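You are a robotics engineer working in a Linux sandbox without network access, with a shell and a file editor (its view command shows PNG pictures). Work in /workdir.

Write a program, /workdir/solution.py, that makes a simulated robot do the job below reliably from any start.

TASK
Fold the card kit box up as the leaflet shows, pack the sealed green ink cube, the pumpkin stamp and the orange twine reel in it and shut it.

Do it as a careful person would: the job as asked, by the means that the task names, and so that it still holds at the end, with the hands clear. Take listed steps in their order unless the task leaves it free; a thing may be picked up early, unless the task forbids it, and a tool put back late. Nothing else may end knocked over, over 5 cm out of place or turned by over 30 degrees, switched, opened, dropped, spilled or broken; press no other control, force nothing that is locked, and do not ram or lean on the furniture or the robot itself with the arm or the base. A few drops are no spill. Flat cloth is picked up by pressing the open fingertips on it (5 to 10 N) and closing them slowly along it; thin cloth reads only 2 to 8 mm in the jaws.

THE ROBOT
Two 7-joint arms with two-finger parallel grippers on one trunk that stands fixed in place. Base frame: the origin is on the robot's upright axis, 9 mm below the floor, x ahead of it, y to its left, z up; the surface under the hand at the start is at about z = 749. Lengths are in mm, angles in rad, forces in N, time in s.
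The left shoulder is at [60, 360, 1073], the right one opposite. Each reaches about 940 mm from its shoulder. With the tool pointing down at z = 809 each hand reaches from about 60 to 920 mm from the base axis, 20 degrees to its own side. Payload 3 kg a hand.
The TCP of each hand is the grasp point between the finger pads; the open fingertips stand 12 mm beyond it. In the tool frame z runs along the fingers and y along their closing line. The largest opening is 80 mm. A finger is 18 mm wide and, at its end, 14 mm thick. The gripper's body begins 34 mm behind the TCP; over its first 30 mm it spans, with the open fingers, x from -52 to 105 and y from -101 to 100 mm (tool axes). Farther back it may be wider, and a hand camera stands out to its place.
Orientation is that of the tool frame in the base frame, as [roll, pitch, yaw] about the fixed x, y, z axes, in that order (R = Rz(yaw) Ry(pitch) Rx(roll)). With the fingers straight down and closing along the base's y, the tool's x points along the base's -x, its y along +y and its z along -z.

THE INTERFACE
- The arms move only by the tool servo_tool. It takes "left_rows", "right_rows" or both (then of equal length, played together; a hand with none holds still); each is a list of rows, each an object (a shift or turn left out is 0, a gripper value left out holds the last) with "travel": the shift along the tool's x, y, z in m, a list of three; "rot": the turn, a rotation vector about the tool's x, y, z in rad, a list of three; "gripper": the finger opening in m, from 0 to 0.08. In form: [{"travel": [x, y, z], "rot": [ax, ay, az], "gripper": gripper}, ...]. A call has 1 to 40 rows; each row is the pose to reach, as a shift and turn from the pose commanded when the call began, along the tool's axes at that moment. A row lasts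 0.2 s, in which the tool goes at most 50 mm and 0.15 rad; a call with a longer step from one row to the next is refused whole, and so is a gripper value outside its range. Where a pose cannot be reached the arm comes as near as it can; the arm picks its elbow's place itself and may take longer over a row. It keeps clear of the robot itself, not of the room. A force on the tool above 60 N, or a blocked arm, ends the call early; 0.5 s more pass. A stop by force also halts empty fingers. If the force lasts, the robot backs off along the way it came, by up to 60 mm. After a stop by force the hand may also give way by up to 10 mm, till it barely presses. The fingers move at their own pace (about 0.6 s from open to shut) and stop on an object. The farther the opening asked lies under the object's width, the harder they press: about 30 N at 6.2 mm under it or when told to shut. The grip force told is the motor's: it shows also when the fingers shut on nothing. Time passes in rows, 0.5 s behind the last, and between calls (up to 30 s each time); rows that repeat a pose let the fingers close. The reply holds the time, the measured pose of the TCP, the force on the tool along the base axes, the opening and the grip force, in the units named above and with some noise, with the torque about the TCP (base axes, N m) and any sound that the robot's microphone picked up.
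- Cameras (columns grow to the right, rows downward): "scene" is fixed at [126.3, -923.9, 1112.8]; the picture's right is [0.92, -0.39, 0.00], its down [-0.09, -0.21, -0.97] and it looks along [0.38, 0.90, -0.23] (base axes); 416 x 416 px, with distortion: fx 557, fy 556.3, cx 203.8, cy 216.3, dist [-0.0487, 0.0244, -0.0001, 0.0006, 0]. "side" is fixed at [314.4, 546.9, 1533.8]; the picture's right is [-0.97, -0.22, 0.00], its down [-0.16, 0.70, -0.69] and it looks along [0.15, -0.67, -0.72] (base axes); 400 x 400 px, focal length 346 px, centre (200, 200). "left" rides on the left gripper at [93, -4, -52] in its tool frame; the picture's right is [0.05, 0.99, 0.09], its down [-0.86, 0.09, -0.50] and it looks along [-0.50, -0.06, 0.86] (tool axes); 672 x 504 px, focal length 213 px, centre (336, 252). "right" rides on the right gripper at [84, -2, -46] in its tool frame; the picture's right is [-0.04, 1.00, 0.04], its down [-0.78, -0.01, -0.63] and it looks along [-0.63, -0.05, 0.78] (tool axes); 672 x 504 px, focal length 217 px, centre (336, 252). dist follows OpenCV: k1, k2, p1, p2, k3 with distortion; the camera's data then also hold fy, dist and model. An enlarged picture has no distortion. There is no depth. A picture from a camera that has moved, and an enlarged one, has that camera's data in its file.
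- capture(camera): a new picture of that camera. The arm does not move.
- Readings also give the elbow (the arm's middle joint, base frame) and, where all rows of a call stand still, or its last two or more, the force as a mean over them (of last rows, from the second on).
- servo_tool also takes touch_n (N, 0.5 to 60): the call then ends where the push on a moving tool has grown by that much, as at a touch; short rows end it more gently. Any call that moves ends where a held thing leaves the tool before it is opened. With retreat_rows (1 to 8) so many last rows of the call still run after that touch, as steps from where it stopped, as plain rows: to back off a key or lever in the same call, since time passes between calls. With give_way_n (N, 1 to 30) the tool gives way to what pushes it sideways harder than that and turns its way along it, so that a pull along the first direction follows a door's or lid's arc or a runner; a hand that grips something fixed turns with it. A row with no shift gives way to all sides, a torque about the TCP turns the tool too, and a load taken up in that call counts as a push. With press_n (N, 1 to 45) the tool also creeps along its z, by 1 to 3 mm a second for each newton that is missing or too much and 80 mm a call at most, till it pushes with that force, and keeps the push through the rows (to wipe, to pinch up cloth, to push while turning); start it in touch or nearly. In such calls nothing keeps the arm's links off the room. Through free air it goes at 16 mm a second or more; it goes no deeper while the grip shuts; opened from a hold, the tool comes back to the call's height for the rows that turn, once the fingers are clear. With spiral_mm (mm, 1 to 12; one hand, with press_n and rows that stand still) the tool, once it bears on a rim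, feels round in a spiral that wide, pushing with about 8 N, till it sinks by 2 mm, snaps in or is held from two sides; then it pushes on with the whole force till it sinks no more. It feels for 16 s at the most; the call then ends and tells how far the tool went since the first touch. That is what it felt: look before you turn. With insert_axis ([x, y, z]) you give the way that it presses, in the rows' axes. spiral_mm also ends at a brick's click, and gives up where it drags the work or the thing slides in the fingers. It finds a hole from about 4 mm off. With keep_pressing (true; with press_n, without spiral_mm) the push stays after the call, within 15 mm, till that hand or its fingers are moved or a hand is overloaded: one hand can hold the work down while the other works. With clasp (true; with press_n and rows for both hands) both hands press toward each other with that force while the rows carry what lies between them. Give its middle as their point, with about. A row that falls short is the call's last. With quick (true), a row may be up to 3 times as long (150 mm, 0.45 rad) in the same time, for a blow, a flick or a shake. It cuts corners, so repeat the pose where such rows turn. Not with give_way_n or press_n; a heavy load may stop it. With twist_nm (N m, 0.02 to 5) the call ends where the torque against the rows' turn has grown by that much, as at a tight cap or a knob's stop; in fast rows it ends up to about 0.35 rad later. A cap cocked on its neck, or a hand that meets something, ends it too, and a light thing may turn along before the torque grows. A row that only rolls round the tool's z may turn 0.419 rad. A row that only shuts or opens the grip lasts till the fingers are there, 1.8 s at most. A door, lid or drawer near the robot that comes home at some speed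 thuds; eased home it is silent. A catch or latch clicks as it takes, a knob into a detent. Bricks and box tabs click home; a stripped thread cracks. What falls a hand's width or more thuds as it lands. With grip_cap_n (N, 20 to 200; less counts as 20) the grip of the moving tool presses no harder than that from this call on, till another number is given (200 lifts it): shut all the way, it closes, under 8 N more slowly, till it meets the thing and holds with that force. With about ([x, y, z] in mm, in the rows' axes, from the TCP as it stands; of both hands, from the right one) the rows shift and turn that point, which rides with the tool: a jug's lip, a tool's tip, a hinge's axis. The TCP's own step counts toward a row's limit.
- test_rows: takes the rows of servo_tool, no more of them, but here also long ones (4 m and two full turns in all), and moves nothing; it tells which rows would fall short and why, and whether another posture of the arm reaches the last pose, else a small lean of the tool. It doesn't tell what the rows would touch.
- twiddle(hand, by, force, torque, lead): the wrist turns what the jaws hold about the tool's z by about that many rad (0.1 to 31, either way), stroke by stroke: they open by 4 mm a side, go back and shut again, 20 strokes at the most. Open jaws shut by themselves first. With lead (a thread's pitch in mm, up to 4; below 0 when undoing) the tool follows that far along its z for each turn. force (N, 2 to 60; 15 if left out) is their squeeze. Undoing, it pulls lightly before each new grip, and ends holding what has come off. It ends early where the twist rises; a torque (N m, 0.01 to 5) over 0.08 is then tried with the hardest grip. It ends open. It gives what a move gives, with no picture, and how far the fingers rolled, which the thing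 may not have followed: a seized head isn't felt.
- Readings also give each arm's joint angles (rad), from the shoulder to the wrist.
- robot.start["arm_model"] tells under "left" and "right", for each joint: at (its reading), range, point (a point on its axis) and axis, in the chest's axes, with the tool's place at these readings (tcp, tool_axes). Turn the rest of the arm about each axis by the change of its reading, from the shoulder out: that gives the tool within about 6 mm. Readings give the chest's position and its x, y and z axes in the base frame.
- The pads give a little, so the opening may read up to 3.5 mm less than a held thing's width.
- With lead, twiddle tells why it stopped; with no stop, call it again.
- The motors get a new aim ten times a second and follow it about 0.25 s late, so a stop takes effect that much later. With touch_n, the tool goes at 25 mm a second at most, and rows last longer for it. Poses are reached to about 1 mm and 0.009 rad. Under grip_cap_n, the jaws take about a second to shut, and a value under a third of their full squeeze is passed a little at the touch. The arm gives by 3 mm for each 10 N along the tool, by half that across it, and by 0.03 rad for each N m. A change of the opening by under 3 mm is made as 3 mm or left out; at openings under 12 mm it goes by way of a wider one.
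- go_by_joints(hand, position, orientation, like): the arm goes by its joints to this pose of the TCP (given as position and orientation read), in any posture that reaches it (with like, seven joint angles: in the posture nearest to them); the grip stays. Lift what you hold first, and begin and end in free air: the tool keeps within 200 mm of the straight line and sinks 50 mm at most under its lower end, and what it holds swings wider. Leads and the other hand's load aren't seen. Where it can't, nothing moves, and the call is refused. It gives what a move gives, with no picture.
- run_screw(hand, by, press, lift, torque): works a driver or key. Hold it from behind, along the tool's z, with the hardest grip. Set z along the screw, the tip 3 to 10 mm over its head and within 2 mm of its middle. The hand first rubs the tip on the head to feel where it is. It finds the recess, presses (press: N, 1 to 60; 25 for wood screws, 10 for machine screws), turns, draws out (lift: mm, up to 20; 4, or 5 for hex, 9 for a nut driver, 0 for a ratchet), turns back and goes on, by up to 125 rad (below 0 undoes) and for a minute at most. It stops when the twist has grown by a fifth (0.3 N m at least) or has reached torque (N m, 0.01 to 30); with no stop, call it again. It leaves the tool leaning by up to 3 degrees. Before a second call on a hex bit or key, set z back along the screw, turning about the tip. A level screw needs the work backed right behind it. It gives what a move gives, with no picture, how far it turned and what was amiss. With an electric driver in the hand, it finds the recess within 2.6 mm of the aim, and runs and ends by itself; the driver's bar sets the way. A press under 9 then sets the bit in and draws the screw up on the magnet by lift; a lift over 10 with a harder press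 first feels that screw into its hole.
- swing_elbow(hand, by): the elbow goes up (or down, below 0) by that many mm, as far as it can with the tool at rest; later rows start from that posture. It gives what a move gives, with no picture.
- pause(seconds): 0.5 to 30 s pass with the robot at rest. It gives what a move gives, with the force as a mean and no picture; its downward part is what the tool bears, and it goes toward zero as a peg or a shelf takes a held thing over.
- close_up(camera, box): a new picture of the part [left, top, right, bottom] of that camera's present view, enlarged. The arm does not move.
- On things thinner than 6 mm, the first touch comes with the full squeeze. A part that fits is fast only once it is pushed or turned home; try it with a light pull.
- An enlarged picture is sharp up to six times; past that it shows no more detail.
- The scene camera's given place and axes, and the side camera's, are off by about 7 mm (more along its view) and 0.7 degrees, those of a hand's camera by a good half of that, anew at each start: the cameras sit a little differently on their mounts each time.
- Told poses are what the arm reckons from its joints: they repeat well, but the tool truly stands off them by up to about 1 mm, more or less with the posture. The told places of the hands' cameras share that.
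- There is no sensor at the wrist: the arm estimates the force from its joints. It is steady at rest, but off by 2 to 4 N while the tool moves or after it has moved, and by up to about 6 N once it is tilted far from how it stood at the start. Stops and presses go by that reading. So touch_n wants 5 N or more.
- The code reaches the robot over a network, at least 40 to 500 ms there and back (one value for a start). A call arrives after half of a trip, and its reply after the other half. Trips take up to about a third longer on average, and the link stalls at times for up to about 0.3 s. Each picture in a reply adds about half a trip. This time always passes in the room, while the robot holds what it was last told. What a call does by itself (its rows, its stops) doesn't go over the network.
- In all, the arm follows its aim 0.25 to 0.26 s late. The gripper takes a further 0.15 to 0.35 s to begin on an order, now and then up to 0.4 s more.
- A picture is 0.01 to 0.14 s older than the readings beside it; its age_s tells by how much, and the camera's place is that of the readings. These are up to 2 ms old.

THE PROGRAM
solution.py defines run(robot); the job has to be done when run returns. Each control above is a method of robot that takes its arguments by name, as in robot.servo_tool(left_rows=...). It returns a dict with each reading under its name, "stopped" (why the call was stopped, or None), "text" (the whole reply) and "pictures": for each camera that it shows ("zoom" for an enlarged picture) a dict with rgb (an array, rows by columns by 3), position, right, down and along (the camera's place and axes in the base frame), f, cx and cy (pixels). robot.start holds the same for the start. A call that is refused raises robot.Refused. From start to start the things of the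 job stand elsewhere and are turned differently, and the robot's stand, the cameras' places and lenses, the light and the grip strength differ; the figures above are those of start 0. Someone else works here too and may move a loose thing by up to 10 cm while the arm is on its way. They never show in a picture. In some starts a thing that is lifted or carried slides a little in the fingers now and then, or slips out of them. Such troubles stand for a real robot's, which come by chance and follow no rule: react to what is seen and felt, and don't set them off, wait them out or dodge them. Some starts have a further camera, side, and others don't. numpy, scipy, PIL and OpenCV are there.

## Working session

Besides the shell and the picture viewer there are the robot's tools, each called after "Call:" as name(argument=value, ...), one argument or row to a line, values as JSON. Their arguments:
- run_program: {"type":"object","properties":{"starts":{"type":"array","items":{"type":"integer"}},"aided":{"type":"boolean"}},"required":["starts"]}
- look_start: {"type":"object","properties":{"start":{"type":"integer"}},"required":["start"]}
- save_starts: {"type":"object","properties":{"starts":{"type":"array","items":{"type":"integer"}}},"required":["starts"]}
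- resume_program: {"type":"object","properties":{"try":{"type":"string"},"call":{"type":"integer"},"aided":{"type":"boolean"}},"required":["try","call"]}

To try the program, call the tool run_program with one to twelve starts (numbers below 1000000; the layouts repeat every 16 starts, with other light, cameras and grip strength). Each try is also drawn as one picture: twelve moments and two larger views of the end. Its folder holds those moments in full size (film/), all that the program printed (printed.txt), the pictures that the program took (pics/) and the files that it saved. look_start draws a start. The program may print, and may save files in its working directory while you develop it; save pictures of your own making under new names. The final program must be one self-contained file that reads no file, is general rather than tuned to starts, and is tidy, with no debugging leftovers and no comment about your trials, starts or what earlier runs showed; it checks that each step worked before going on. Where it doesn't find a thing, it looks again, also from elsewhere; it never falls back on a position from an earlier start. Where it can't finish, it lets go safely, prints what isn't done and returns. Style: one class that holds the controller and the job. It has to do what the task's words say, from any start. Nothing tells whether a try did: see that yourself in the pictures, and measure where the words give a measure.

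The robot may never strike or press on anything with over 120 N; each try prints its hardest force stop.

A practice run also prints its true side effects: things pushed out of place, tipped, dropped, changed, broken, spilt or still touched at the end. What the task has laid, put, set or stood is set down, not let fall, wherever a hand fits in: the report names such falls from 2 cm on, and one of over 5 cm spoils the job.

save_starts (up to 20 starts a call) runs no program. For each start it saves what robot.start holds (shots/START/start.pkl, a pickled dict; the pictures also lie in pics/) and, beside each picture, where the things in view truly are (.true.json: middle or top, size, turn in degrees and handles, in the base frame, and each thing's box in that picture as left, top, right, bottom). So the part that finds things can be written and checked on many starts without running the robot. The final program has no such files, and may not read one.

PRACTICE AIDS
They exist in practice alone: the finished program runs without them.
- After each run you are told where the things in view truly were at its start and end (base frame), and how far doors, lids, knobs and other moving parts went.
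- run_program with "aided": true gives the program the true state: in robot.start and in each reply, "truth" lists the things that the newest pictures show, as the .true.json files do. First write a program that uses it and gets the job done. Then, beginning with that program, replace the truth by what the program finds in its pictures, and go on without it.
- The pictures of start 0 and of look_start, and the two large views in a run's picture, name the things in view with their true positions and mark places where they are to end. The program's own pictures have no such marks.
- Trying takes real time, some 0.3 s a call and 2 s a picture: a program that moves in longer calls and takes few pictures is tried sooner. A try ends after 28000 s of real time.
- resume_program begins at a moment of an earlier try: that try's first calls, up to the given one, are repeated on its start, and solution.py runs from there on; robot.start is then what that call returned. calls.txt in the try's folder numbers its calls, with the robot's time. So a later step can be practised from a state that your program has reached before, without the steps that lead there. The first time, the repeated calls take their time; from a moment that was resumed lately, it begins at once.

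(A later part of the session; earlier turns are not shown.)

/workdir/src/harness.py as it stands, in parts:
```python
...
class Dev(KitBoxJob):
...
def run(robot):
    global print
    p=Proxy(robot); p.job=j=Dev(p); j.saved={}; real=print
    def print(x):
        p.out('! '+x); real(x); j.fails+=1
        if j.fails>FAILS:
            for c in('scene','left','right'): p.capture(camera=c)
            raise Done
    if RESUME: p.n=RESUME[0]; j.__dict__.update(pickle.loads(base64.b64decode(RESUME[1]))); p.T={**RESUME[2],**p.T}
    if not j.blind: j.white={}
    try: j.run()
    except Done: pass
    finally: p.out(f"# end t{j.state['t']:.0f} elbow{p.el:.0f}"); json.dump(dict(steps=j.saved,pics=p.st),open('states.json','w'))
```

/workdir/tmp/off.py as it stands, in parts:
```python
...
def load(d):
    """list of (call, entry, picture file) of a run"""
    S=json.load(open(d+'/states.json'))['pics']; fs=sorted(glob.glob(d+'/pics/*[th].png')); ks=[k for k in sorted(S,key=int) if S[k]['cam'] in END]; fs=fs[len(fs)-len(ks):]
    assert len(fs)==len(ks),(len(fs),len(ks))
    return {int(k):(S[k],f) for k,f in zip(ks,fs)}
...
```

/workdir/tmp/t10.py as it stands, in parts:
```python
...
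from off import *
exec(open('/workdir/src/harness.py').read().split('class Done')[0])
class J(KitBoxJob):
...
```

Call:
resume_program(
  try="090_start143",
  call=505,
  aided=true,
)

```text
start 143: the program ran to its end; ended at 852 s after 16 calls; force stops 0; side effects: none; picture: runs/098_start143/film.png
truly, at the start (base frame, mm): card kit box middle [494.0, 188.0, 747.0], turned -109.0 degrees; sealed green ink cube middle [606.0, -89.0, 760.0], turned -26.0 degrees; card kit box inside top [496.0, 188.0, 749.0], turned -109.0 degrees; pumpkin stamp middle [545.0, -109.0, 762.0], turned 109.0 degrees; orange twine reel middle [487.0, -180.0, 763.0], turned 60.0 degrees; kit goods tray middle [559.0, -119.0, 752.0], turned -51.0 degrees; card kit box left side middle [526.0, 280.0, 747.0], turned to 0.0 degrees (shut 90.0, open 0.0); card kit box left back ear middle [607.0, 252.0, 747.0], turned to 0.0 degrees (shut 90.0, open 0.0); card kit box left front ear middle [441.0, 309.0, 747.0], turned to -0.0 degrees (shut 90.0, open 0.0); card kit box left lid wing middle [685.0, 215.0, 747.0], turned to 0.0 degrees (shut 90.0, open 0.0); card kit box right back ear middle [544.0, 69.0, 747.0], turned to 0.0 degrees (shut 90.0, open 0.0); card kit box right lid wing middle [628.0, 50.0, 747.0], turned to 0.0 degrees (shut 90.0, open 0.0); card kit box back wall middle [576.0, 160.0, 747.0], turned to -0.0 degrees (shut 90.0, open 0.0); card kit box front wall middle [411.0, 217.0, 747.0], turned to -0.0 degrees (shut 90.0, open 0.0); card kit box right side middle [462.0, 96.0, 747.0], turned to 0.0 degrees (shut 90.0, open 0.0); card kit box wall top middle [389.0, 224.0, 747.0], turned to -0.0 degrees (shut 90.0, open 0.0)
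truly, at the end (base frame, mm): card kit box middle [524.0, 125.0, 747.0], turned -13.0 degrees; pumpkin stamp middle [485.0, 126.0, 761.0], turned 163.0 degrees; card kit box wall top middle [510.0, 63.0, 789.0], turned to 79.8 degrees (shut 90.0, open 0.0); card kit box lid flap middle [511.0, 70.0, 771.0], turned to 91.5 degrees (shut 90.0, open 0.0); card kit box inner wall middle [511.0, 67.0, 769.0], turned to 99.1 degrees (shut 90.0, open 0.0); card kit box front wall middle [509.0, 60.0, 768.0], turned to 89.4 degrees (shut 90.0, open 0.0); card kit box lid middle [525.0, 129.0, 788.0], turned to 89.9 degrees (shut 90.0, open 0.0); card kit box left side middle [449.0, 142.0, 768.0], turned to 88.9 degrees (shut 90.0, open 0.0); card kit box right side middle [599.0, 108.0, 768.0], turned to 88.9 degrees (shut 90.0, open 0.0); card kit box back wall middle [539.0, 190.0, 768.0], turned to 90.6 degrees (shut 90.0, open 0.0); kit goods tray middle [559.0, -119.0, 752.0], turned -51.0 degrees; green release board middle [676.0, -114.0, 545.0], turned -85.0 degrees; kit box leaflet middle [924.0, 91.0, 878.0], turned -81.0 degrees
truly, parts that move: card kit box left side turns from 90 (shut) to 0 (open) degrees: 0 at the start, 0 to 88.9 on the way, 88.9 at the end; card kit box left back ear turns from 90 (shut) to 0 (open) degrees: 0 at the start, 0 to 90.1 on the way, 90 at the end; card kit box left front ear turns from 90 (shut) to 0 (open) degrees: -0 at the start, -0 to -0 on the way, -0 at the end; card kit box left lid wing turns from 90 (shut) to 0 (open) degrees: 0 at the start, 0 to 87.1 on the way, 87.1 at the end; card kit box right back ear turns from 90 (shut) to 0 (open) degrees: 0 at the start, 0 to 90.1 on the way, 90 at the end; card kit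 box right lid wing turns from 90 (shut) to 0 (open) degrees: 0 at the start, 0 to 87.1 on the way, 87.1 at the end; card kit box back wall turns from 90 (shut) to 0 (open) degrees: -0 at the start, -0 to 90.6 on the way, 90.6 at the end; card kit box front wall turns from 90 (shut) to 0 (open) degrees: -0 at the start, -0 to 90 on the way, 89.4 at the end
```

```bash
cd /workdir && tmp/k 098; ./mk fails=4 from=077_start30:13
```

```text
[524.2 127. 745.8] -13.0 | Rs=88 Ls=88 Rbe=90 Lbe=90 fw=89 wt=80 iw=99 bw=91 lid=65 Rw=86 Lw=86 fl=82 box[524 126 747 -13 0]
# 13 shut() call 3 t834 elbow0
4 tuck_flap:1496 l[-0.1 38.3 89.5] F[0 -1 0] r[-0.5 -87.7 63.1] F[1 1 1] |
5 tuck_flap:1497 l[0.2 27.8 73.6] F[0 2 6] |
6 tuck_flap:1498 r[-0.2 -65.1 57.7] F[0 -3 12] | fl=101
7 tuck_flap:1499 r[-0.4 -62.3 57.] F[-1 -3 13] | fl=106
8 tuck_flap:1501 l[0.3 26.3 71.] F[-3 4 7] H12 | lid=70 fl=112
9 tuck_flap:1501 l[0.2 25.2 67.6] F[-2 5 9] H13 | lid=76 fl=115
10 release:335 H12 r[-0.3 -63.6 63.6] F[0 -1 -4] |
11 release:337 r[ -0.6 -102.6 73.2] F[-1 1 -2] | lid=79 fl=97
12 tuck_flap:1507 l[0.5 22.7 58.5] F[-2 2 9] | lid=90 fl=92 box[524 124 747 -13 0]
13 release:335 l[0.1 22.8 66.4] F[0 -1 0] |
14 stand_by:348 l[-0.6 236.2 161.6] F[1 0 1] r[-0.2 -75.7 132.2] F[0 -1 -2] |
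~ locate q1.00 err[-0.4 0.2 0.2]
dry 525,130: 805 s, 433 calls; lay_out:859 noik 0 left; roll_inner_wall:1029 hands 3 ; release:335 hands 1 ; fold_lid_rims:1175 hands 3 ; raise_lid:1202 elbow -591 ; lower_lid:1459 arms -6 j6-j7
resume 077_start30 call 396
```

Call:
resume_program(
  try="077_start30",
  call=396,
  aided=true,
)

```text
start 30: the program crashed; ended at 699 s after 10 calls; force stops 0; side effects: kit box lid is still touched; picture: runs/099_start30/film.png
truly, at the start (base frame, mm): card kit box middle [498.0, 215.0, 743.0], turned -70.0 degrees; sealed green ink cube middle [488.0, -161.0, 756.0], turned -31.0 degrees; card kit box inside top [499.0, 216.0, 744.0], turned -70.0 degrees; pumpkin stamp middle [438.0, -97.0, 758.0], turned -159.0 degrees; orange twine reel middle [410.0, -28.0, 759.0], turned -68.0 degrees; card kit box left back ear middle [545.0, 336.0, 743.0], turned to 0.0 degrees (shut 90.0, open 0.0); card kit box back wall middle [580.0, 245.0, 743.0], turned to -0.0 degrees (shut 90.0, open 0.0); card kit box left side middle [464.0, 306.0, 743.0], turned to 0.0 degrees (shut 90.0, open 0.0); card kit box left lid wing middle [629.0, 356.0, 743.0], turned to 0.0 degrees (shut 90.0, open 0.0); card kit box lid middle [657.0, 274.0, 743.0], turned to -0.0 degrees (shut 90.0, open 0.0); kit goods tray middle [447.0, -108.0, 747.0], turned -146.0 degrees; card kit box right back ear middle [613.0, 154.0, 743.0], turned to 0.0 degrees (shut 90.0, open 0.0); card kit box right lid wing middle [689.0, 193.0, 743.0], turned to 0.0 degrees (shut 90.0, open 0.0); card kit box right side middle [532.0, 124.0, 743.0], turned to 0.0 degrees (shut 90.0, open 0.0); card kit box left front ear middle [381.0, 275.0, 743.0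], turned to -0.0 degrees (shut 90.0, open 0.0); card kit box front wall middle [416.0, 185.0, 743.0], turned to -0.0 degrees (shut 90.0, open 0.0)
truly, at the end (base frame, mm): card kit box middle [523.0, 127.0, 743.0], turned -2.0 degrees; sealed green ink cube middle [524.0, 157.0, 755.0], turned -2.0 degrees; card kit box inside top [523.0, 129.0, 744.0], turned -2.0 degrees; pumpkin stamp middle [483.0, 120.0, 756.0], turned 178.0 degrees; orange twine reel middle [563.0, 121.0, 758.0], turned -127.0 degrees; card kit box right lid wing middle [606.0, 144.0, 829.0], turned to 44.8 degrees (shut 90.0, open 0.0); card kit box right side middle [600.0, 124.0, 763.0], turned to 88.4 degrees (shut 90.0, open 0.0); card kit box right back ear middle [579.0, 188.0, 764.0], turned to 90.0 degrees (shut 90.0, open 0.0); card kit box right front ear middle [572.0, 62.0, 764.0], turned to 89.5 degrees (shut 90.0, open 0.0); card kit box lid middle [524.0, 157.0, 834.0], turned to 35.6 degrees (shut 90.0, open 0.0); card kit box lid flap middle [522.0, 105.0, 877.0], turned to 74.1 degrees (shut 90.0, open 0.0); card kit box wall top middle [521.0, 63.0, 784.0], turned to 79.5 degrees (shut 90.0, open 0.0); card kit box left front ear middle [469.0, 65.0, 764.0], turned to 89.5 degrees (shut 90.0, open 0.0); card kit box back wall middle [525.0, 193.0, 763.0], turned to 90.6 degrees (shut 90.0, open 0.0); card kit box inner wall middle [521.0, 67.0, 765.0], turned to 99.3 degrees (shut 90.0, open 0.0); card kit box front wall middle [521.0, 60.0, 763.0], turned to 89.4 degrees (shut 90.0, open 0.0)
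truly, parts that move: card kit box left back ear turns from 90 (shut) to 0 (open) degrees: 0 at the start, 0 to 163.8 on the way, 87.7 at the end; card kit box back wall turns from 90 (shut) to 0 (open) degrees: -0 at the start, -0.5 to 91.1 on the way, 90.6 at the end; card kit box left side turns from 90 (shut) to 0 (open) degrees: 0 at the start, 0 to 120.4 on the way, 88.4 at the end; card kit box left lid wing turns from 90 (shut) to 0 (open) degrees: 0 at the start, -0.1 to 86.7 on the way, 42.7 at the end; card kit box lid turns from 90 (shut) to 0 (open) degrees: -0 at the start, -2.5 to 38.8 on the way, 35.6 at the end; card kit box right back ear turns from 90 (shut) to 0 (open) degrees: 0 at the start, 0 to 161.5 on the way, 90 at the end; card kit box right lid wing turns from 90 (shut) to 0 (open) degrees: 0 at the start, 0 to 91.3 on the way, 44.8 at the end; card kit box right side turns from 90 (shut) to 0 (open) degrees: 0 at the start, 0 to 110.5 on the way, 88.4 at the end
Traceback (most recent call last):
  File "solution.py", line 1677, in run
    try: j.run()
         ~~~~~^^
  File "solution.py", line 1577, in run
    while steps and self.attempt(*steps[0][1:]):
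                    ~~~~~~~~~~~~^^^^^^^^^^^^^^^
  File "solution.py", line 1667, in attempt
    s.fails=0; return super().attempt(pn,step,*a)
                      ~~~~~~~~~~~~~~~^^^^^^^^^^^^
  File "solution.py", line 1553, in attempt
    step(*arguments)
    ~~~~^^^^^^^^^^^^
  File "solution.py", line 1515, in shut
    self.lower_lid()
    ~~~~~~~~~~~~~~^^
  File "solution.py", line 1457, in lower_lid
    self.locate()
    ~~~~~~~~~~~^^
  File "solution.py", line 1647, in locate
    try: super().locate(*a,**k)
         ~~~~~~~~~~~~~~^^^^^^^^
  File "solution.py", line 588, in locate
    views = [self.snap(hand) for hand in hands]
             ~~~~~~~~~^^^^^^
  File "solution.py", line 376, in snap
    hidden = cv2.dilate(self.silhouette(hands, red.shape) | self.blind[hand], np.ones((13, 13)))
                                                            ~~~~~~~~~~^^^^^^
KeyError: 'left'
```

```bash
cd /workdir && tmp/k 099; cp tmp/final_090.py solution.py
```

```text
# 13 shut() call 396 t681 elbow0
397 hold_wall:892 r[ 1. -75.8 84.1] F[1 0 -2] | Rs=88 Ls=88 Rfe=90 Lfe=90 Rbe=86 Lbe=88 fw=89 wt=80 iw=99 bw=43 lid=17 Rw=45 Lw=43 fl=74 box[522 129 743 0 0]
398 press:323 r[ 0.7 -75.6 61.9] F[1 0 -1] |
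399 press:325 r[ 0.3 -75.5 52.] F[1 2 15] |
400 press:330 r[ 0.3 -75.4 51.9] F[1 0 24] |
401 lower_lid:1451 l[115.9 234.1 89.5] F[-1 1 1] H24 |
402 lower_lid:1452 l[116.7 111.6 89.9] F[-1 3 -1] H23 | Rbe=89 lid=26
403 lower_lid:1453 l[116.6 -0.6 94.3] F[-1 3 2] H24 | lid=36
404 release:335 r[ 0.3 -76. 59.4] F[0 -1 -1] |
405 release:337 r[-150.3 -139.2 97.1] F[0 1 -2] | bw=91 box[523 127 743 -2 0]
~ locate q0.98 err[-0.6 0.9 2.] Rw=52/45
# end t698 elbow545
```

```bash
cd /workdir && python3 - <<'E'
s=open('src/harness.py').read()
if 'if not j.blind' not in s: s=s.replace("    try: j.run()\n","    if not j.blind: j.white={}\n    try: j.run()\n")
open('src/harness.py','w').write(s)
E
./mk fails=4 from=077_start30:13
```

```text
dry 525,130: 805 s, 433 calls; lay_out:859 noik 0 left; roll_inner_wall:1029 hands 3 ; release:335 hands 1 ; fold_lid_rims:1175 hands 3 ; raise_lid:1202 elbow -591 ; lower_lid:1459 arms -6 j6-j7
resume 077_start30 call 396
```

Call:
resume_program(
  try="077_start30",
  call=396,
  aided=true,
)

```text
start 30: the program ran to its end; ended at 831 s after 92 calls; force stops 0; side effects: none; picture: runs/100_start30/film.png
truly, at the start (base frame, mm): card kit box middle [498.0, 215.0, 743.0], turned -70.0 degrees; sealed green ink cube middle [488.0, -161.0, 756.0], turned -31.0 degrees; card kit box inside top [499.0, 216.0, 744.0], turned -70.0 degrees; pumpkin stamp middle [438.0, -97.0, 758.0], turned -159.0 degrees; orange twine reel middle [410.0, -28.0, 759.0], turned -68.0 degrees; card kit box left back ear middle [545.0, 336.0, 743.0], turned to 0.0 degrees (shut 90.0, open 0.0); card kit box back wall middle [580.0, 245.0, 743.0], turned to -0.0 degrees (shut 90.0, open 0.0); card kit box left side middle [464.0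, 306.0, 743.0], turned to 0.0 degrees (shut 90.0, open 0.0); card kit box left lid wing middle [629.0, 356.0, 743.0], turned to 0.0 degrees (shut 90.0, open 0.0); card kit box lid middle [657.0, 274.0, 743.0], turned to -0.0 degrees (shut 90.0, open 0.0); kit goods tray middle [447.0, -108.0, 747.0], turned -146.0 degrees; card kit box right back ear middle [613.0, 154.0, 743.0], turned to 0.0 degrees (shut 90.0, open 0.0); card kit box right lid wing middle [689.0, 193.0, 743.0], turned to 0.0 degrees (shut 90.0, open 0.0); card kit box right side middle [532.0, 124.0, 743.0], turned to 0.0 degrees (shut 90.0, open 0.0); card kit box left front ear middle [381.0, 275.0, 743.0], turned to -0.0 degrees (shut 90.0, open 0.0); card kit box front wall middle [416.0, 185.0, 743.0], turned to -0.0 degrees (shut 90.0, open 0.0)
truly, at the end (base frame, mm): card kit box middle [524.0, 127.0, 743.0], turned -3.0 degrees; sealed green ink cube middle [526.0, 158.0, 755.0], turned -3.0 degrees; card kit box inside top [524.0, 129.0, 744.0], turned -3.0 degrees; pumpkin stamp middle [484.0, 120.0, 756.0], turned 177.0 degrees; orange twine reel middle [565.0, 120.0, 758.0], turned -128.0 degrees; card kit box wall top middle [520.0, 64.0, 785.0], turned to 79.3 degrees (shut 90.0, open 0.0); card kit box lid flap middle [531.0, 258.0, 895.0], turned to 78.0 degrees (shut 90.0, open 0.0); card kit box inner wall middle [520.0, 68.0, 765.0], turned to 99.6 degrees (shut 90.0, open 0.0); card kit box front wall middle [520.0, 61.0, 763.0], turned to 89.4 degrees (shut 90.0, open 0.0); card kit box lid middle [530.0, 246.0, 830.0], turned to 17.5 degrees (shut 90.0, open 0.0); card kit box right side middle [601.0, 123.0, 763.0], turned to 88.4 degrees (shut 90.0, open 0.0); card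 kit box left side middle [447.0, 132.0, 763.0], turned to 88.4 degrees (shut 90.0, open 0.0); card kit box left lid wing middle [447.0, 242.0, 836.0], turned to 42.7 degrees (shut 90.0, open 0.0); card kit box right lid wing middle [613.0, 233.0, 836.0], turned to 44.8 degrees (shut 90.0, open 0.0); card kit box right back ear middle [581.0, 189.0, 764.0], turned to 86.3 degrees (shut 90.0, open 0.0); card kit box left back ear middle [474.0, 194.0, 764.0], turned to 87.7 degrees (shut 90.0, open 0.0)
truly, parts that move: card kit box left back ear turns from 90 (shut) to 0 (open) degrees: 0 at the start, 0 to 90 on the way, 87.7 at the end; card kit box back wall turns from 90 (shut) to 0 (open) degrees: -0 at the start, -0 to 90.6 on the way, 48.4 at the end; card kit box left side turns from 90 (shut) to 0 (open) degrees: 0 at the start, 0 to 88.4 on the way, 88.4 at the end; card kit box left lid wing turns from 90 (shut) to 0 (open) degrees: 0 at the start, 0 to 42.7 on the way, 42.7 at the end; card kit box lid turns from 90 (shut) to 0 (open) degrees: -0 at the start, -0 to 36.5 on the way, 17.5 at the end; card kit box right back ear turns from 90 (shut) to 0 (open) degrees: 0 at the start, 0 to 90 on the way, 86.3 at the end; card kit box right lid wing turns from 90 (shut) to 0 (open) degrees: 0 at the start, 0 to 44.8 on the way, 44.8 at the end; card kit box right side turns from 90 (shut) to 0 (open) degrees: 0 at the start, 0 to 88.4 on the way, 88.4 at the end
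shut: the box does not look as it should
shut: the box does not look as it should
shut: the box does not look as it should
shut: the box does not look as it should
shut: the box does not look as it should
```

```bash
cd /workdir && tmp/k 100 | tail -n +12; cp tmp/final_090.py solution.py
```

```text
408 lower_lid:1471 l[119.8 -0.9 94.] F[0 2 2] r[-189.9 -139.4 96.7] F[-1 0 -1] |
409 lower_lid:1472 r[-150. -139. 96.7] F[-1 -1 -1] |
410 lower_lid:1473 l[79.9 239.1 160.3] F[0 1 0] | Rbe=86 bw=48 lid=18 fl=76
! shut: the box does not look as it should
411 release:335 r[-149.5 -139.4 104.8] F[0 0 0] |
412 release:335 l[80.2 239.1 167.9] F[-1 1 -1] |
413 let_go:1541 l[80.4 239. 168.8] F[0 1 0] r[-149.5 -139.1 109.9] F[0 -1 0] |
414 stand_by:348 l[-0.3 235.1 161.5] F[0 2 0] r[-0.1 -75.7 131.5] F[-1 -1 -1] |
~ locate q0.76 err[0.1 -0.7 0.3] lid=11/18 Rw=51/45
417 hold_wall:892 r[ 0.7 -75.3 85.1] F[0 -1 -1] |
418 press:323 r[ 0. -75. 63.3] F[2 0 -1] |
419 press:325 r[ 0.1 -75.6 51.7] F[4 2 14] |
420 press:330 r[-0. -75.5 51.5] F[2 0 23] |
421 lower_lid:1451 l[116. 236.6 90.] F[0 1 0] H23 |
422 lower_lid:1452 l[119. 113.3 89.7] F[-1 2 -1] H23 | Rbe=89 bw=84 lid=25
423 lower_lid:1453 l[119.2 1.1 94.8] F[-1 5 1] H23 | bw=91 lid=36
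424 release:335 r[ 0.5 -76.1 60.5] F[1 -1 -1] |
425 release:337 r[-150.4 -139.3 97.9] F[0 0 0] | box[523 125 743 -3 0]
~ locate q0.00 err[-0.9 0.3 1.3] Rw=51/45
428 lower_lid:1471 l[122.7 1.4 94.6] F[1 4 1] r[-190. -139.3 97.9] F[1 0 -1] |
429 lower_lid:1472 r[-150.2 -138.5 96.9] F[0 -1 -1] |
430 lower_lid:1473 l[80.8 241.1 160.] F[-1 1 0] | Rbe=86 bw=48 lid=18
! shut: the box does not look as it should
431 release:335 r[-150.1 -139.4 105.5] F[0 -1 -2] |
432 release:335 l[81. 241.3 168.1] F[-1 2 0] |
433 let_go:1541 l[81. 240.9 168.9] F[0 2 0] r[-150.1 -139.4 110.6] F[0 -1 -2] |
434 stand_by:348 l[-0.1 235.9 162.1] F[1 0 -1] r[ 1. -76.7 132.1] F[0 0 0] |
~ locate q0.81 err[-0.4 -1.2 0.7] fl=72/77
437 carry_box:1087 r[-0.7 -62.7 33.8] F[-1 -1 0] |
438 carry_box:1088 r[-0.4 -62.8 34.1] F[0 -1 -1] | iw=101
439 carry_box:1092 r[-0.5 -62.7 34.] F[-1 -1 0] | box[524 131 743 0 0]
440 carry_box:1093 r[-0.5 -62.7 34.2] F[0 -1 -1] |
441 carry_box:1094 r[-0.4 -62.9 82.] F[0 1 -1] |
442 stand_by:348 l[ 0.1 233.7 162.3] F[0 1 0] r[-0.5 -75.8 132.2] F[1 0 -1] |
~ locate q0.80 err[-0.4 -1.2 0.1] fl=72/77
445 hold_wall:892 r[-0.7 -74.8 85.] F[0 0 -1] |
446 press:323 r[ 0.1 -74.6 61.6] F[0 -1 -3] |
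447 press:325 r[-0. -75.6 51.9] F[4 1 13] |
448 press:330 r[-0.1 -75.3 51.8] F[2 0 22] |
449 lower_lid:1451 l[115.9 235. 89.8] F[0 1 0] H21 |
450 lower_lid:1452 l[117.7 113.4 89.3] F[0 2 1] H22 | Rbe=89 bw=84 lid=25
451 lower_lid:1453 l[116.6 0.6 94.1] F[0 4 0] H22 | bw=91 lid=36
452 release:335 r[-0.3 -75.4 60.1] F[1 0 -3] |
453 release:337 r[-150.2 -140.3 96.7] F[0 1 -1] | box[524 129 743 -2 0]
~ locate q0.00 err[-0.4 0.8 2.1] fl=72/77
456 lower_lid:1471 l[119.4 0.5 93.3] F[-1 3 1] r[-189.8 -140.7 96.9] F[2 0 0] | Lbe=90
457 lower_lid:1472 r[-149.5 -140.4 97.2] F[0 0 0] |
458 lower_lid:1473 l[79.7 240.1 159.7] F[0 -1 -1] | Rbe=86 bw=48 lid=18 fl=78
! shut: the box does not look as it should
459 release:335 r[-149.7 -140.6 105.] F[1 0 -1] |
460 let_go:1538 l[79.8 240.4 159.6] F[1 0 0] |
461 release:335 l[79.9 240.9 168.1] F[0 2 -1] |
462 let_go:1541 l[79.8 240.8 168.9] F[1 2 -1] r[-149.7 -140.7 109.6] F[1 0 -1] |
463 stand_by:348 l[-0.1 236.1 162.2] F[1 1 0] r[-0.6 -75.4 132.] F[0 1 0] | Lbe=88
~ locate q0.77 err[-0.4 -0.9 0.7] lid=11/18 fl=72/78
466 hold_wall:892 r[ 0.4 -76.3 85.] F[2 0 -2] |
467 press:323 r[-0.1 -76.2 62.4] F[2 -1 0] |
468 press:325 r[ 0.1 -76.1 52.1] F[3 1 14] |
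469 press:330 r[ 0.1 -76.1 51.9] F[4 1 24] |
470 lower_lid:1451 l[115.8 235.1 90.5] F[0 1 -1] H24 |
471 lower_lid:1452 l[118.3 112.7 90.3] F[-1 3 -1] H24 | Rbe=89 bw=84 lid=24
472 lower_lid:1453 l[118.2 0.3 93.6] F[1 3 1] H24 | bw=91 lid=36
473 release:335 r[ 0.4 -76.7 60.2] F[1 1 -2] |
474 release:337 r[-150.1 -139.9 97.6] F[-1 1 -2] | box[524 127 743 -3 0]
~ locate q0.00 err[-0.4 1.1 1.7] fl=72/78
477 lower_lid:1471 l[121.4 0.7 93.6] F[0 3 2] r[-190.2 -140. 97.5] F[2 0 -1] |
478 lower_lid:1472 r[-150.2 -140. 97.] F[-2 0 0] |
479 lower_lid:1473 l[79.9 239.4 160.6] F[-1 -1 0] | Rbe=86 bw=48 lid=18
! shut: the box does not look as it should
480 release:335 r[-149.6 -139.9 105.] F[-2 0 0] |
481 release:335 l[79.9 239.8 168.3] F[0 1 -1] |
482 let_go:1541 l[80.1 239.8 169.3] F[0 1 -1] r[-149.6 -139.9 110.4] F[-2 -1 -1] |
483 stand_by:348 l[ 0.6 234.7 162.4] F[1 1 0] r[-0.5 -75.3 131.6] F[0 -1 -1] |
~ locate q0.55 err[-0.4 1.1 1.7] lid=25/18 fl=72/78
! shut: the box does not look as it should
# end t827 elbow596
```

```bash
cd /workdir && python3 - <<'E'
import json,pickle,base64
L=lambda s:pickle.loads(base64.b64decode(s))
print('saved',L(json.load(open('runs/077_start30/states.json'))['steps']['13'][1])['white'])
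P=json.load(open('runs/100_start30/states.json'))['pics']; print('now',L(P[max(P,key=int)]['job'])['white'])
s=open('src/harness.py').read().replace("if not j.blind: j.white={}","for h in j.white: j.blind.setdefault(h,False)")
open('src/harness.py','w').write(s)
E
./mk fails=2 from=077_start30:13
```

```text
saved {'left': array([1.0175011, 1.0189166, 0.9635823], dtype=float32), 'right': array([1.0777076 , 0.98294204, 0.9393502 ], dtype=float32)}
now {'left': array([1.3678483, 1.0502107, 0.5819411], dtype=float32), 'right': array([1.0828569 , 0.9823796 , 0.93476367], dtype=float32)}
dry 525,130: 805 s, 433 calls; lay_out:859 noik 0 left; roll_inner_wall:1029 hands 3 ; release:335 hands 1 ; fold_lid_rims:1175 hands 3 ; raise_lid:1202 elbow -591 ; lower_lid:1459 arms -6 j6-j7
resume 077_start30 call 396
```

Call:
resume_program(
  try="077_start30",
  call=396,
  aided=true,
)

```text
start 30: the program ran to its end; ended at 738 s after 37 calls; force stops 0; side effects: none; picture: runs/101_start30/film.png
truly, at the start (base frame, mm): card kit box middle [498.0, 215.0, 743.0], turned -70.0 degrees; sealed green ink cube middle [488.0, -161.0, 756.0], turned -31.0 degrees; card kit box inside top [499.0, 216.0, 744.0], turned -70.0 degrees; pumpkin stamp middle [438.0, -97.0, 758.0], turned -159.0 degrees; orange twine reel middle [410.0, -28.0, 759.0], turned -68.0 degrees; card kit box left back ear middle [545.0, 336.0, 743.0], turned to 0.0 degrees (shut 90.0, open 0.0); card kit box back wall middle [580.0, 245.0, 743.0], turned to -0.0 degrees (shut 90.0, open 0.0); card kit box left side middle [464.0, 306.0, 743.0], turned to 0.0 degrees (shut 90.0, open 0.0); card kit box left lid wing middle [629.0, 356.0, 743.0], turned to 0.0 degrees (shut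 90.0, open 0.0); card kit box lid middle [657.0, 274.0, 743.0], turned to -0.0 degrees (shut 90.0, open 0.0); kit goods tray middle [447.0, -108.0, 747.0], turned -146.0 degrees; card kit box right back ear middle [613.0, 154.0, 743.0], turned to 0.0 degrees (shut 90.0, open 0.0); card kit box right lid wing middle [689.0, 193.0, 743.0], turned to 0.0 degrees (shut 90.0, open 0.0); card kit box right side middle [532.0, 124.0, 743.0], turned to 0.0 degrees (shut 90.0, open 0.0); card kit box left front ear middle [381.0, 275.0, 743.0], turned to -0.0 degrees (shut 90.0, open 0.0); card kit box front wall middle [416.0, 185.0, 743.0], turned to -0.0 degrees (shut 90.0, open 0.0)
truly, at the end (base frame, mm): card kit box middle [521.0, 132.0, 743.0], turned -8.0 degrees; sealed green ink cube middle [525.0, 161.0, 755.0], turned -8.0 degrees; card kit box inside top [522.0, 133.0, 744.0], turned -8.0 degrees; pumpkin stamp middle [481.0, 126.0, 756.0], turned 172.0 degrees; orange twine reel middle [560.0, 119.0, 758.0], turned -132.0 degrees; card kit box wall top middle [513.0, 69.0, 784.0], turned to 79.5 degrees (shut 90.0, open 0.0); card kit box lid flap middle [514.0, 76.0, 768.0], turned to 91.9 degrees (shut 90.0, open 0.0); card kit box inner wall middle [513.0, 72.0, 765.0], turned to 99.3 degrees (shut 90.0, open 0.0); card kit box front wall middle [512.0, 65.0, 763.0], turned to 89.4 degrees (shut 90.0, open 0.0); card kit box lid middle [522.0, 136.0, 784.0], turned to 89.2 degrees (shut 90.0, open 0.0); card kit box right lid wing middle [594.0, 123.0, 769.0], turned to 87.0 degrees (shut 90.0, open 0.0); card kit box left lid wing middle [450.0, 144.0, 769.0], turned to 87.0 degrees (shut 90.0, open 0.0); card kit box right side middle [598.0, 121.0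, 763.0], turned to 88.9 degrees (shut 90.0, open 0.0); card kit box left side middle [445.0, 142.0, 763.0], turned to 88.9 degrees (shut 90.0, open 0.0); card kit box back wall middle [531.0, 197.0, 763.0], turned to 90.6 degrees (shut 90.0, open 0.0); card kit box right back ear middle [583.0, 187.0, 764.0], turned to 90.0 degrees (shut 90.0, open 0.0)
truly, parts that move: card kit box left back ear turns from 90 (shut) to 0 (open) degrees: 0 at the start, 0 to 90.2 on the way, 90 at the end; card kit box back wall turns from 90 (shut) to 0 (open) degrees: -0 at the start, -0 to 90.7 on the way, 90.6 at the end; card kit box left side turns from 90 (shut) to 0 (open) degrees: 0 at the start, 0 to 88.9 on the way, 88.9 at the end; card kit box left lid wing turns from 90 (shut) to 0 (open) degrees: 0 at the start, 0 to 90.8 on the way, 87 at the end; card kit box lid turns from 90 (shut) to 0 (open) degrees: -0 at the start, -0 to 89.2 on the way, 89.2 at the end; card kit box right back ear turns from 90 (shut) to 0 (open) degrees: 0 at the start, 0 to 90.2 on the way, 90 at the end; card kit box right lid wing turns from 90 (shut) to 0 (open) degrees: 0 at the start, 0 to 90.5 on the way, 87 at the end; card kit box right side turns from 90 (shut) to 0 (open) degrees: 0 at the start, 0 to 88.9 on the way, 88.9 at the end
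The box is folded, packed and shut.
```

```bash
cd /workdir && tmp/k 101 | tail -n +11; cp tmp/final_090.py solution.py
```

```text
~ locate q1.00 err[-2. 0.4 0.1]
408 lower_lid:1458 l[116.5 -0.9 94.] F[0 2 1] r[-112.1 6.2 102.6] F[-1 0 0] | Lbe=90 box[523 126 743 -3 0]
409 lower_lid:1459 l[102.6 0.8 95.2] F[7 4 2] r[-96.4 6.5 102.] F[-8 -2 -2] | Rw=48 Lw=79 box[510 133 747 -7 2]
410 lower_lid:1461 l[90.2 -4.7 87.6] F[8 3 -1] r[-83.3 6.9 101.3] F[-10 -1 -1] | Rw=88 Lw=91 box[518 137 748 -7 3]
411 lower_lid:1465 l[90.3 -12.8 70.7] F[8 2 0] r[-83.6 -4. 83.5] F[-10 0 0] | lid=48 box[520 136 748 -8 3]
412 lower_lid:1465 l[90.5 -15.3 61.5] F[9 2 0] r[-83.5 -8.4 72.7] F[-9 0 3] | lid=55 Rw=90 Lw=88
413 lower_lid:1465 l[91. -16.8 52.1] F[9 3 2] r[-83.6 -10.2 62.6] F[-9 1 1] | lid=61 box[522 136 747 -8 3]
414 lower_lid:1476 l[112.1 -16.5 58.5] F[0 2 0] r[-109.7 -12. 62.3] F[0 0 -1] | lid=63 Rw=86 Lw=86 box[521 133 743 -8 0]
415 lower_lid:1477 l[112.2 -17.4 54.5] F[-1 2 2] | lid=66
416 lower_lid:1478 l[112.8 83.3 93.7] F[-1 2 0] r[-109.8 -129.9 106.7] F[0 -1 -2] |
417 stand_by:348 l[ 1.5 234.7 162.3] F[-1 1 0] r[ 0.8 -76.2 131.7] F[0 1 -1] |
418 travel:298 l[-0.4 234.5 162.1] F[0 1 0] |
~ locate q0.98 err[0.7 -1.2 0.2] Rw=94/86
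421 tuck_flap:1496 l[-0. 36.6 89.3] F[0 1 0] r[-0.8 -87.3 62.9] F[1 0 -1] |
422 tuck_flap:1497 l[0.8 26.4 74.2] F[-2 5 5] |
423 tuck_flap:1498 r[-0.6 -65.3 57.2] F[1 -2 11] | fl=101
424 tuck_flap:1499 r[-0.6 -62. 56.9] F[1 -3 12] | fl=106
425 tuck_flap:1501 l[0.8 25.4 71.9] F[-1 5 8] H12 | lid=70 fl=110
426 tuck_flap:1501 l[0.8 23.7 67.6] F[-1 5 9] H13 | lid=76 fl=114
427 release:335 H11 r[-0.8 -62.5 63.8] F[2 -1 -5] | fl=116
428 release:337 r[ -0.5 -102.5 73.] F[0 0 0] | lid=79 fl=97
429 tuck_flap:1507 l[0.7 22. 58.8] F[0 7 9] | lid=89 fl=92
430 release:335 l[0.7 21.9 66.3] F[0 1 0] |
431 stand_by:348 l[-0.6 234.7 162.4] F[-1 0 -1] r[-0.5 -76. 132.4] F[1 -1 -1] |
~ locate q0.94 err[0.8 -1.8 0.3]
! The box is folded, packed and shut.
# end t737 elbow557
```

```bash
cd /workdir && ./mk final && cp solution.py tmp/final_102.py && diff tmp/final_090.py solution.py; awk 'length>100' solution.py | wc -l; wc -l solution.py; grep -nE "open\(|truth|pickle|json" solution.py
```

```text
dry 525,130: 805 s, 433 calls; lay_out:859 noik 0 left; roll_inner_wall:1029 hands 3 ; release:335 hands 1 ; fold_lid_rims:1175 hands 3 ; raise_lid:1202 elbow -591 ; lower_lid:1459 arms -6 j6-j7
570c570,573
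<         """Look where the box is, and measure the folds for which an expected angle is given."""
---
>         """Look where the box is, and measure the folds for which an expected angle is given.
> 
>         If nothing fits, search farther round, and at last take those folds to be half open.
>         """
586,587c589,591
<         for strides in ((), (48, 48, 24, 24, 24, 12, 12, 12, 6, 6)):
<             pose = vec(*self.origin[:2], self.yaw)
---
>         wide = 48, 48, 24, 24, 24, 12, 12, 12, 6, 6
>         for strides, guess in (((), {}), (wide, {}), (wide, dict.fromkeys(expected, 35))):
>             pose, folds = vec(*self.origin[:2], self.yaw), {**self.folds, **guess}
590,591c594,595
<                 pose = max(pose + steps, key=lambda near: self.overlap(views, near))
<             pose, folds, quality = refine(pose, self.folds)
---
>                 pose = max(pose + steps, key=lambda near: self.overlap(views, near, folds))
>             pose, folds, quality = refine(pose, folds)
1482,1497c1486,1501
<         """Square the box between the hands, guide the flap behind the wall and press the lid."""
<         def back(v, z):
<             return at((0, v, z), outward(LEFT, 12), 80, x=-8.75)
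< 
<         def front(v, z):
<             return at((0, v, z), outward(RIGHT, 12), 70, x=-8.75)
< 
<         self.move([back(110, 80), back(80, 15)], [front(-95, 70), front(-82, 28)])
<         self.move([back(74, 15)], [front(-64, 28)], speed=40)
<         self.move([back(72, 15)], [front(-60, 28)], speed=20)
<         self.origin += rz(self.yaw) @ (0, 6, 0)
<         self.go(RIGHT, front(-72, 28), front(-72, 53), front(-54, 53), speed=60)
<         self.go(RIGHT, front(-54, 41), speed=40)
<         self.go(LEFT, back(75, 20), back(75, 70), self.on_lid(90, 60, 58, 25))
<         for lid in (70, 76, 82):
<             self.go(LEFT, self.on_lid(90, lid, 58, 25), speed=20)
---
>         """Press the lid shut while the right fingers, on the front wall, guide the flap in.
> 
>         The left hand bears on the lid first, so that neither the lid nor the box gives way.
>         """
>         def lid(angle):
>             return self.on_lid(90, angle, 58, 25)
> 
>         def front(v, z, lean=24):
>             return at((0, v, z), outward(RIGHT, lean), 70, x=5.5)
> 
>         self.move([lid(25), lid(48)], [front(-96, 70), front(-88, 50)])
>         self.go(LEFT, lid(70), speed=20)
>         self.go(RIGHT, front(-66, 50), front(-66, 38), speed=40)
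>         self.go(RIGHT, *(front(-66, 38, lean) for lean in (20, 16, 12)))
>         for angle in (76, 82):
>             self.go(LEFT, lid(angle), speed=20)
1499c1503,1505
<                 raise RuntimeError('the flap came down on the front wall')
---
>                 self.go(LEFT, lid(66), speed=20)
>                 self.go(RIGHT, front(-66, 50), front(-108, 60), speed=60)
>                 raise RuntimeError('the flap does not slide in behind the front wall')
1501c1507
<         self.go(LEFT, self.on_lid(90, 94, 58, 25), speed=20, rest=5)
---
>         self.go(LEFT, lid(94), speed=20, rest=5)
0
1590 solution.py
```

Call:
run_program(
  starts=[156,157,158,159,160,161,162,163,164,165,166,168],
)

```text
start 156: the program ran to its end; ended at 785 s after 431 calls; force stops 0; side effects: none; picture: runs/102_start156/film.png
truly, at the start (base frame, mm): card kit box middle [564.0, 126.0, 745.0], turned -39.0 degrees; sealed green ink cube middle [609.0, -121.0, 758.0], turned 119.0 degrees; card kit box inside top [565.0, 127.0, 747.0], turned -39.0 degrees; pumpkin stamp middle [561.0, -209.0, 760.0], turned 137.0 degrees; orange twine reel middle [514.0, -264.0, 760.0], turned -36.0 degrees; card kit box back wall middle [619.0, 194.0, 745.0], turned to -0.0 degrees (shut 90.0, open 0.0); card kit box left side middle [488.0, 186.0, 745.0], turned to 0.0 degrees (shut 90.0, open 0.0); card kit box left back ear middle [542.0, 254.0, 745.0], turned to 0.0 degrees (shut 90.0, open 0.0); card kit box right side middle [640.0, 65.0, 745.0], turned to 0.0 degrees (shut 90.0, open 0.0); card kit box right back ear middle [694.0, 133.0, 745.0], turned to 0.0 degrees (shut 90.0, open 0.0); kit goods tray middle [567.0, -196.0, 749.0], turned -24.0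 degrees; card kit box lid middle [670.0, 258.0, 745.0], turned to -0.0 degrees (shut 90.0, open 0.0); card kit box front wall middle [510.0, 57.0, 745.0], turned to -0.0 degrees (shut 90.0, open 0.0); card kit box left lid wing middle [603.0, 314.0, 745.0], turned to 0.0 degrees (shut 90.0, open 0.0); card kit box left front ear middle [433.0, 117.0, 745.0], turned to -0.0 degrees (shut 90.0, open 0.0); card kit box wall top middle [495.0, 39.0, 745.0], turned to -0.0 degrees (shut 90.0, open 0.0)
truly, at the end (base frame, mm): card kit box middle [527.0, 132.0, 745.0], turned -8.0 degrees; sealed green ink cube middle [529.0, 157.0, 757.0], turned 82.0 degrees; card kit box inside top [527.0, 134.0, 747.0], turned -8.0 degrees; pumpkin stamp middle [489.0, 126.0, 759.0], turned 172.0 degrees; orange twine reel middle [564.0, 114.0, 759.0], turned -96.0 degrees; card kit box wall top middle [518.0, 69.0, 787.0], turned to 81.5 degrees (shut 90.0, open 0.0); card kit box lid flap middle [519.0, 76.0, 770.0], turned to 91.8 degrees (shut 90.0, open 0.0); card kit box inner wall middle [518.0, 73.0, 767.0], turned to 97.4 degrees (shut 90.0, open 0.0); card kit box front wall middle [517.0, 66.0, 766.0], turned to 89.3 degrees (shut 90.0, open 0.0); card kit box lid middle [527.0, 136.0, 786.0], turned to 89.3 degrees (shut 90.0, open 0.0); card kit box right front ear middle [569.0, 62.0, 766.0], turned to 89.5 degrees (shut 90.0, open 0.0); card kit box left front ear middle [467.0, 76.0, 766.0], turned to 89.5 degrees (shut 90.0, open 0.0); card kit box right lid wing middle [599.0, 124.0, 771.0], turned to 87.0 degrees (shut 90.0, open 0.0); card kit box left lid wing middle [455.0, 144.0, 771.0], turned to 87.0 degrees (shut 90.0, open 0.0); card kit box right side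 middle [603.0, 121.0, 766.0], turned to 88.9 degrees (shut 90.0, open 0.0); card kit box left side middle [451.0, 143.0, 766.0], turned to 88.9 degrees (shut 90.0, open 0.0)
truly, parts that move: card kit box back wall turns from 90 (shut) to 0 (open) degrees: -0 at the start, -0.3 to 90.7 on the way, 90.6 at the end; card kit box left side turns from 90 (shut) to 0 (open) degrees: 0 at the start, 0 to 119.3 on the way, 88.9 at the end; card kit box left back ear turns from 90 (shut) to 0 (open) degrees: 0 at the start, 0 to 163.9 on the way, 90 at the end; card kit box right side turns from 90 (shut) to 0 (open) degrees: 0 at the start, 0 to 116.5 on the way, 88.9 at the end; card kit box right back ear turns from 90 (shut) to 0 (open) degrees: 0 at the start, 0 to 159.9 on the way, 90 at the end; card kit box lid turns from 90 (shut) to 0 (open) degrees: -0 at the start, -0 to 89.3 on the way, 89.3 at the end; card kit box front wall turns from 90 (shut) to 0 (open) degrees: -0 at the start, -0 to 90.8 on the way, 89.3 at the end; card kit box left lid wing turns from 90 (shut) to 0 (open) degrees: 0 at the start, -0.1 to 88.7 on the way, 87 at the end
The box is folded, packed and shut.

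start 157: the program ran to its end; ended at 806 s after 424 calls; force stops 0; side effects: none; picture: runs/102_start157/film.png
truly, at the start (base frame, mm): card kit box middle [575.0, 30.0, 737.0], turned -63.0 degrees; sealed green ink cube middle [702.0, -214.0, 750.0], turned -37.0 degrees; card kit box inside top [577.0, 31.0, 739.0], turned -63.0 degrees; pumpkin stamp middle [661.0, -258.0, 752.0], turned -4.0 degrees; orange twine reel middle [586.0, -296.0, 752.0], turned -136.0 degrees; card kit box left side middle [531.0, 117.0, 737.0], turned to 0.0 degrees (shut 90.0, open 0.0); card kit box left front ear middle [452.0, 76.0, 737.0], turned to -0.0 degrees (shut 90.0, open 0.0); card kit box front wall middle [498.0, -10.0, 737.0], turned to -0.0 degrees (shut 90.0, open 0.0); card kit box wall top middle [476.0, -21.0, 737.0], turned to -0.0 degrees (shut 90.0, open 0.0); card kit box left back ear middle [608.0, 156.0, 737.0], turned to 0.0 degrees (shut 90.0, open 0.0); card kit box inner wall middle [456.0, -31.0, 737.0], turned to 0.0 degrees (shut 90.0, open 0.0); card kit box back wall middle [653.0, 71.0, 737.0], turned to -0.0 degrees (shut 90.0, open 0.0); card kit box right side middle [620.0, -56.0, 737.0], turned to 0.0 degrees (shut 90.0, open 0.0); card kit box right front ear middle [541.0, -96.0, 737.0], turned to -0.0 degrees (shut 90.0, open 0.0); card kit box left lid wing middle [688.0, 187.0, 737.0], turned to 0.0 degrees (shut 90.0, open 0.0); card kit box right back ear middle [697.0, -16.0, 737.0], turned to 0.0 degrees (shut 90.0, open 0.0)
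truly, at the end (base frame, mm): card kit box middle [526.0, 131.0, 737.0], turned -8.0 degrees; sealed green ink cube middle [529.0, 158.0, 749.0], turned -8.0 degrees; card kit box inside top [526.0, 133.0, 739.0], turned -8.0 degrees; pumpkin stamp middle [480.0, 125.0, 751.0], turned -9.0 degrees; orange twine reel middle [565.0, 118.0, 751.0], turned 162.0 degrees; card kit box wall top middle [516.0, 68.0, 779.0], turned to 81.6 degrees (shut 90.0, open 0.0); card kit box lid flap middle [517.0, 76.0, 763.0], turned to 92.1 degrees (shut 90.0, open 0.0); card kit box inner wall middle [517.0, 72.0, 759.0], turned to 97.3 degrees (shut 90.0, open 0.0); card kit box front wall middle [516.0, 65.0, 758.0], turned to 89.3 degrees (shut 90.0, open 0.0); card kit box lid middle [526.0, 136.0, 779.0], turned to 88.9 degrees (shut 90.0, open 0.0); card kit box left front ear middle [466.0, 76.0, 758.0], turned to 89.5 degrees (shut 90.0, open 0.0); card kit box right front ear middle [567.0, 61.0, 758.0], turned to 89.5 degrees (shut 90.0, open 0.0); card kit box left lid wing middle [454.0, 144.0, 764.0], turned to 87.0 degrees (shut 90.0, open 0.0); card kit box right lid wing middle [598.0, 122.0, 764.0], turned to 87.0 degrees (shut 90.0, open 0.0); card kit box left side middle [449.0, 143.0, 758.0], turned to 88.8 degrees (shut 90.0, open 0.0); card kit box right side middle [602.0, 120.0, 758.0], turned to 88.8 degrees (shut 90.0, open 0.0)
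truly, parts that move: card kit box left side turns from 90 (shut) to 0 (open) degrees: 0 at the start, 0 to 117 on the way, 88.8 at the end; card kit box left front ear turns from 90 (shut) to 0 (open) degrees: -0 at the start, -0 to 115.4 on the way, 89.5 at the end; card kit box front wall turns from 90 (shut) to 0 (open) degrees: -0 at the start, -0 to 90.8 on the way, 89.3 at the end; card kit box wall top turns from 90 (shut) to 0 (open) degrees: -0 at the start, -0.8 to 98 on the way, 81.6 at the end; card kit box left back ear turns from 90 (shut) to 0 (open) degrees: 0 at the start, 0 to 163.1 on the way, 90 at the end; card kit box inner wall turns from 90 (shut) to 0 (open) degrees: 0 at the start, -10.3 to 107.8 on the way, 97.3 at the end; card kit box back wall turns from 90 (shut) to 0 (open) degrees: -0 at the start, -0.3 to 91.1 on the way, 90.6 at the end; card kit box right side turns from 90 (shut) to 0 (open) degrees: 0 at the start, -0.1 to 114.3 on the way, 88.8 at the end
The box is folded, packed and shut.

start 158: the program ran to its end; ended at 850 s after 420 calls; force stops 0; side effects: none; picture: runs/102_start158/film.png
truly, at the start (base frame, mm): card kit box middle [498.0, 215.0, 743.0], turned -70.0 degrees; sealed green ink cube middle [488.0, -161.0, 756.0], turned -31.0 degrees; card kit box inside top [499.0, 216.0, 744.0], turned -70.0 degrees; pumpkin stamp middle [438.0, -97.0, 758.0], turned -159.0 degrees; orange twine reel middle [410.0, -28.0, 759.0], turned -68.0 degrees; card kit box left back ear middle [545.0, 336.0, 743.0], turned to 0.0 degrees (shut 90.0, open 0.0); card kit box left lid wing middle [629.0, 356.0, 743.0], turned to 0.0 degrees (shut 90.0, open 0.0); kit goods tray middle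 [447.0, -108.0, 747.0], turned -146.0 degrees; card kit box left side middle [464.0, 306.0, 743.0], turned to 0.0 degrees (shut 90.0, open 0.0); card kit box back wall middle [580.0, 245.0, 743.0], turned to -0.0 degrees (shut 90.0, open 0.0); card kit box lid middle [657.0, 274.0, 743.0], turned to -0.0 degrees (shut 90.0, open 0.0); card kit box lid flap middle [729.0, 301.0, 743.0], turned to 0.0 degrees (shut 90.0, open 0.0); card kit box left front ear middle [381.0, 275.0, 743.0], turned to -0.0 degrees (shut 90.0, open 0.0); card kit box right lid wing middle [689.0, 193.0, 743.0], turned to 0.0 degrees (shut 90.0, open 0.0); card kit box right back ear middle [613.0, 154.0, 743.0], turned to 0.0 degrees (shut 90.0, open 0.0); card kit box front wall middle [416.0, 185.0, 743.0], turned to -0.0 degrees (shut 90.0, open 0.0)
truly, at the end (base frame, mm): card kit box middle [526.0, 130.0, 743.0], turned -8.0 degrees; sealed green ink cube middle [528.0, 155.0, 755.0], turned -8.0 degrees; card kit box inside top [526.0, 132.0, 744.0], turned -8.0 degrees; pumpkin stamp middle [483.0, 126.0, 756.0], turned 171.0 degrees; orange twine reel middle [562.0, 118.0, 758.0], turned -130.0 degrees; card kit box wall top middle [517.0, 67.0, 784.0], turned to 79.8 degrees (shut 90.0, open 0.0); card kit box lid flap middle [518.0, 75.0, 769.0], turned to 92.7 degrees (shut 90.0, open 0.0); card kit box inner wall middle [518.0, 71.0, 765.0], turned to 99.1 degrees (shut 90.0, open 0.0); card kit box front wall middle [517.0, 64.0, 763.0], turned to 89.4 degrees (shut 90.0, open 0.0); card kit box lid middle [527.0, 135.0, 784.0], turned to 88.8 degrees (shut 90.0, open 0.0); card kit box left front ear middle [467.0, 74.0, 764.0], turned to 89.5 degrees (shut 90.0, open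 0.0); card kit box right front ear middle [568.0, 60.0, 764.0], turned to 89.5 degrees (shut 90.0, open 0.0); card kit box left lid wing middle [454.0, 142.0, 769.0], turned to 87.0 degrees (shut 90.0, open 0.0); card kit box right lid wing middle [598.0, 122.0, 769.0], turned to 87.0 degrees (shut 90.0, open 0.0); card kit box left side middle [450.0, 141.0, 763.0], turned to 88.8 degrees (shut 90.0, open 0.0); card kit box right side middle [602.0, 120.0, 763.0], turned to 88.8 degrees (shut 90.0, open 0.0)
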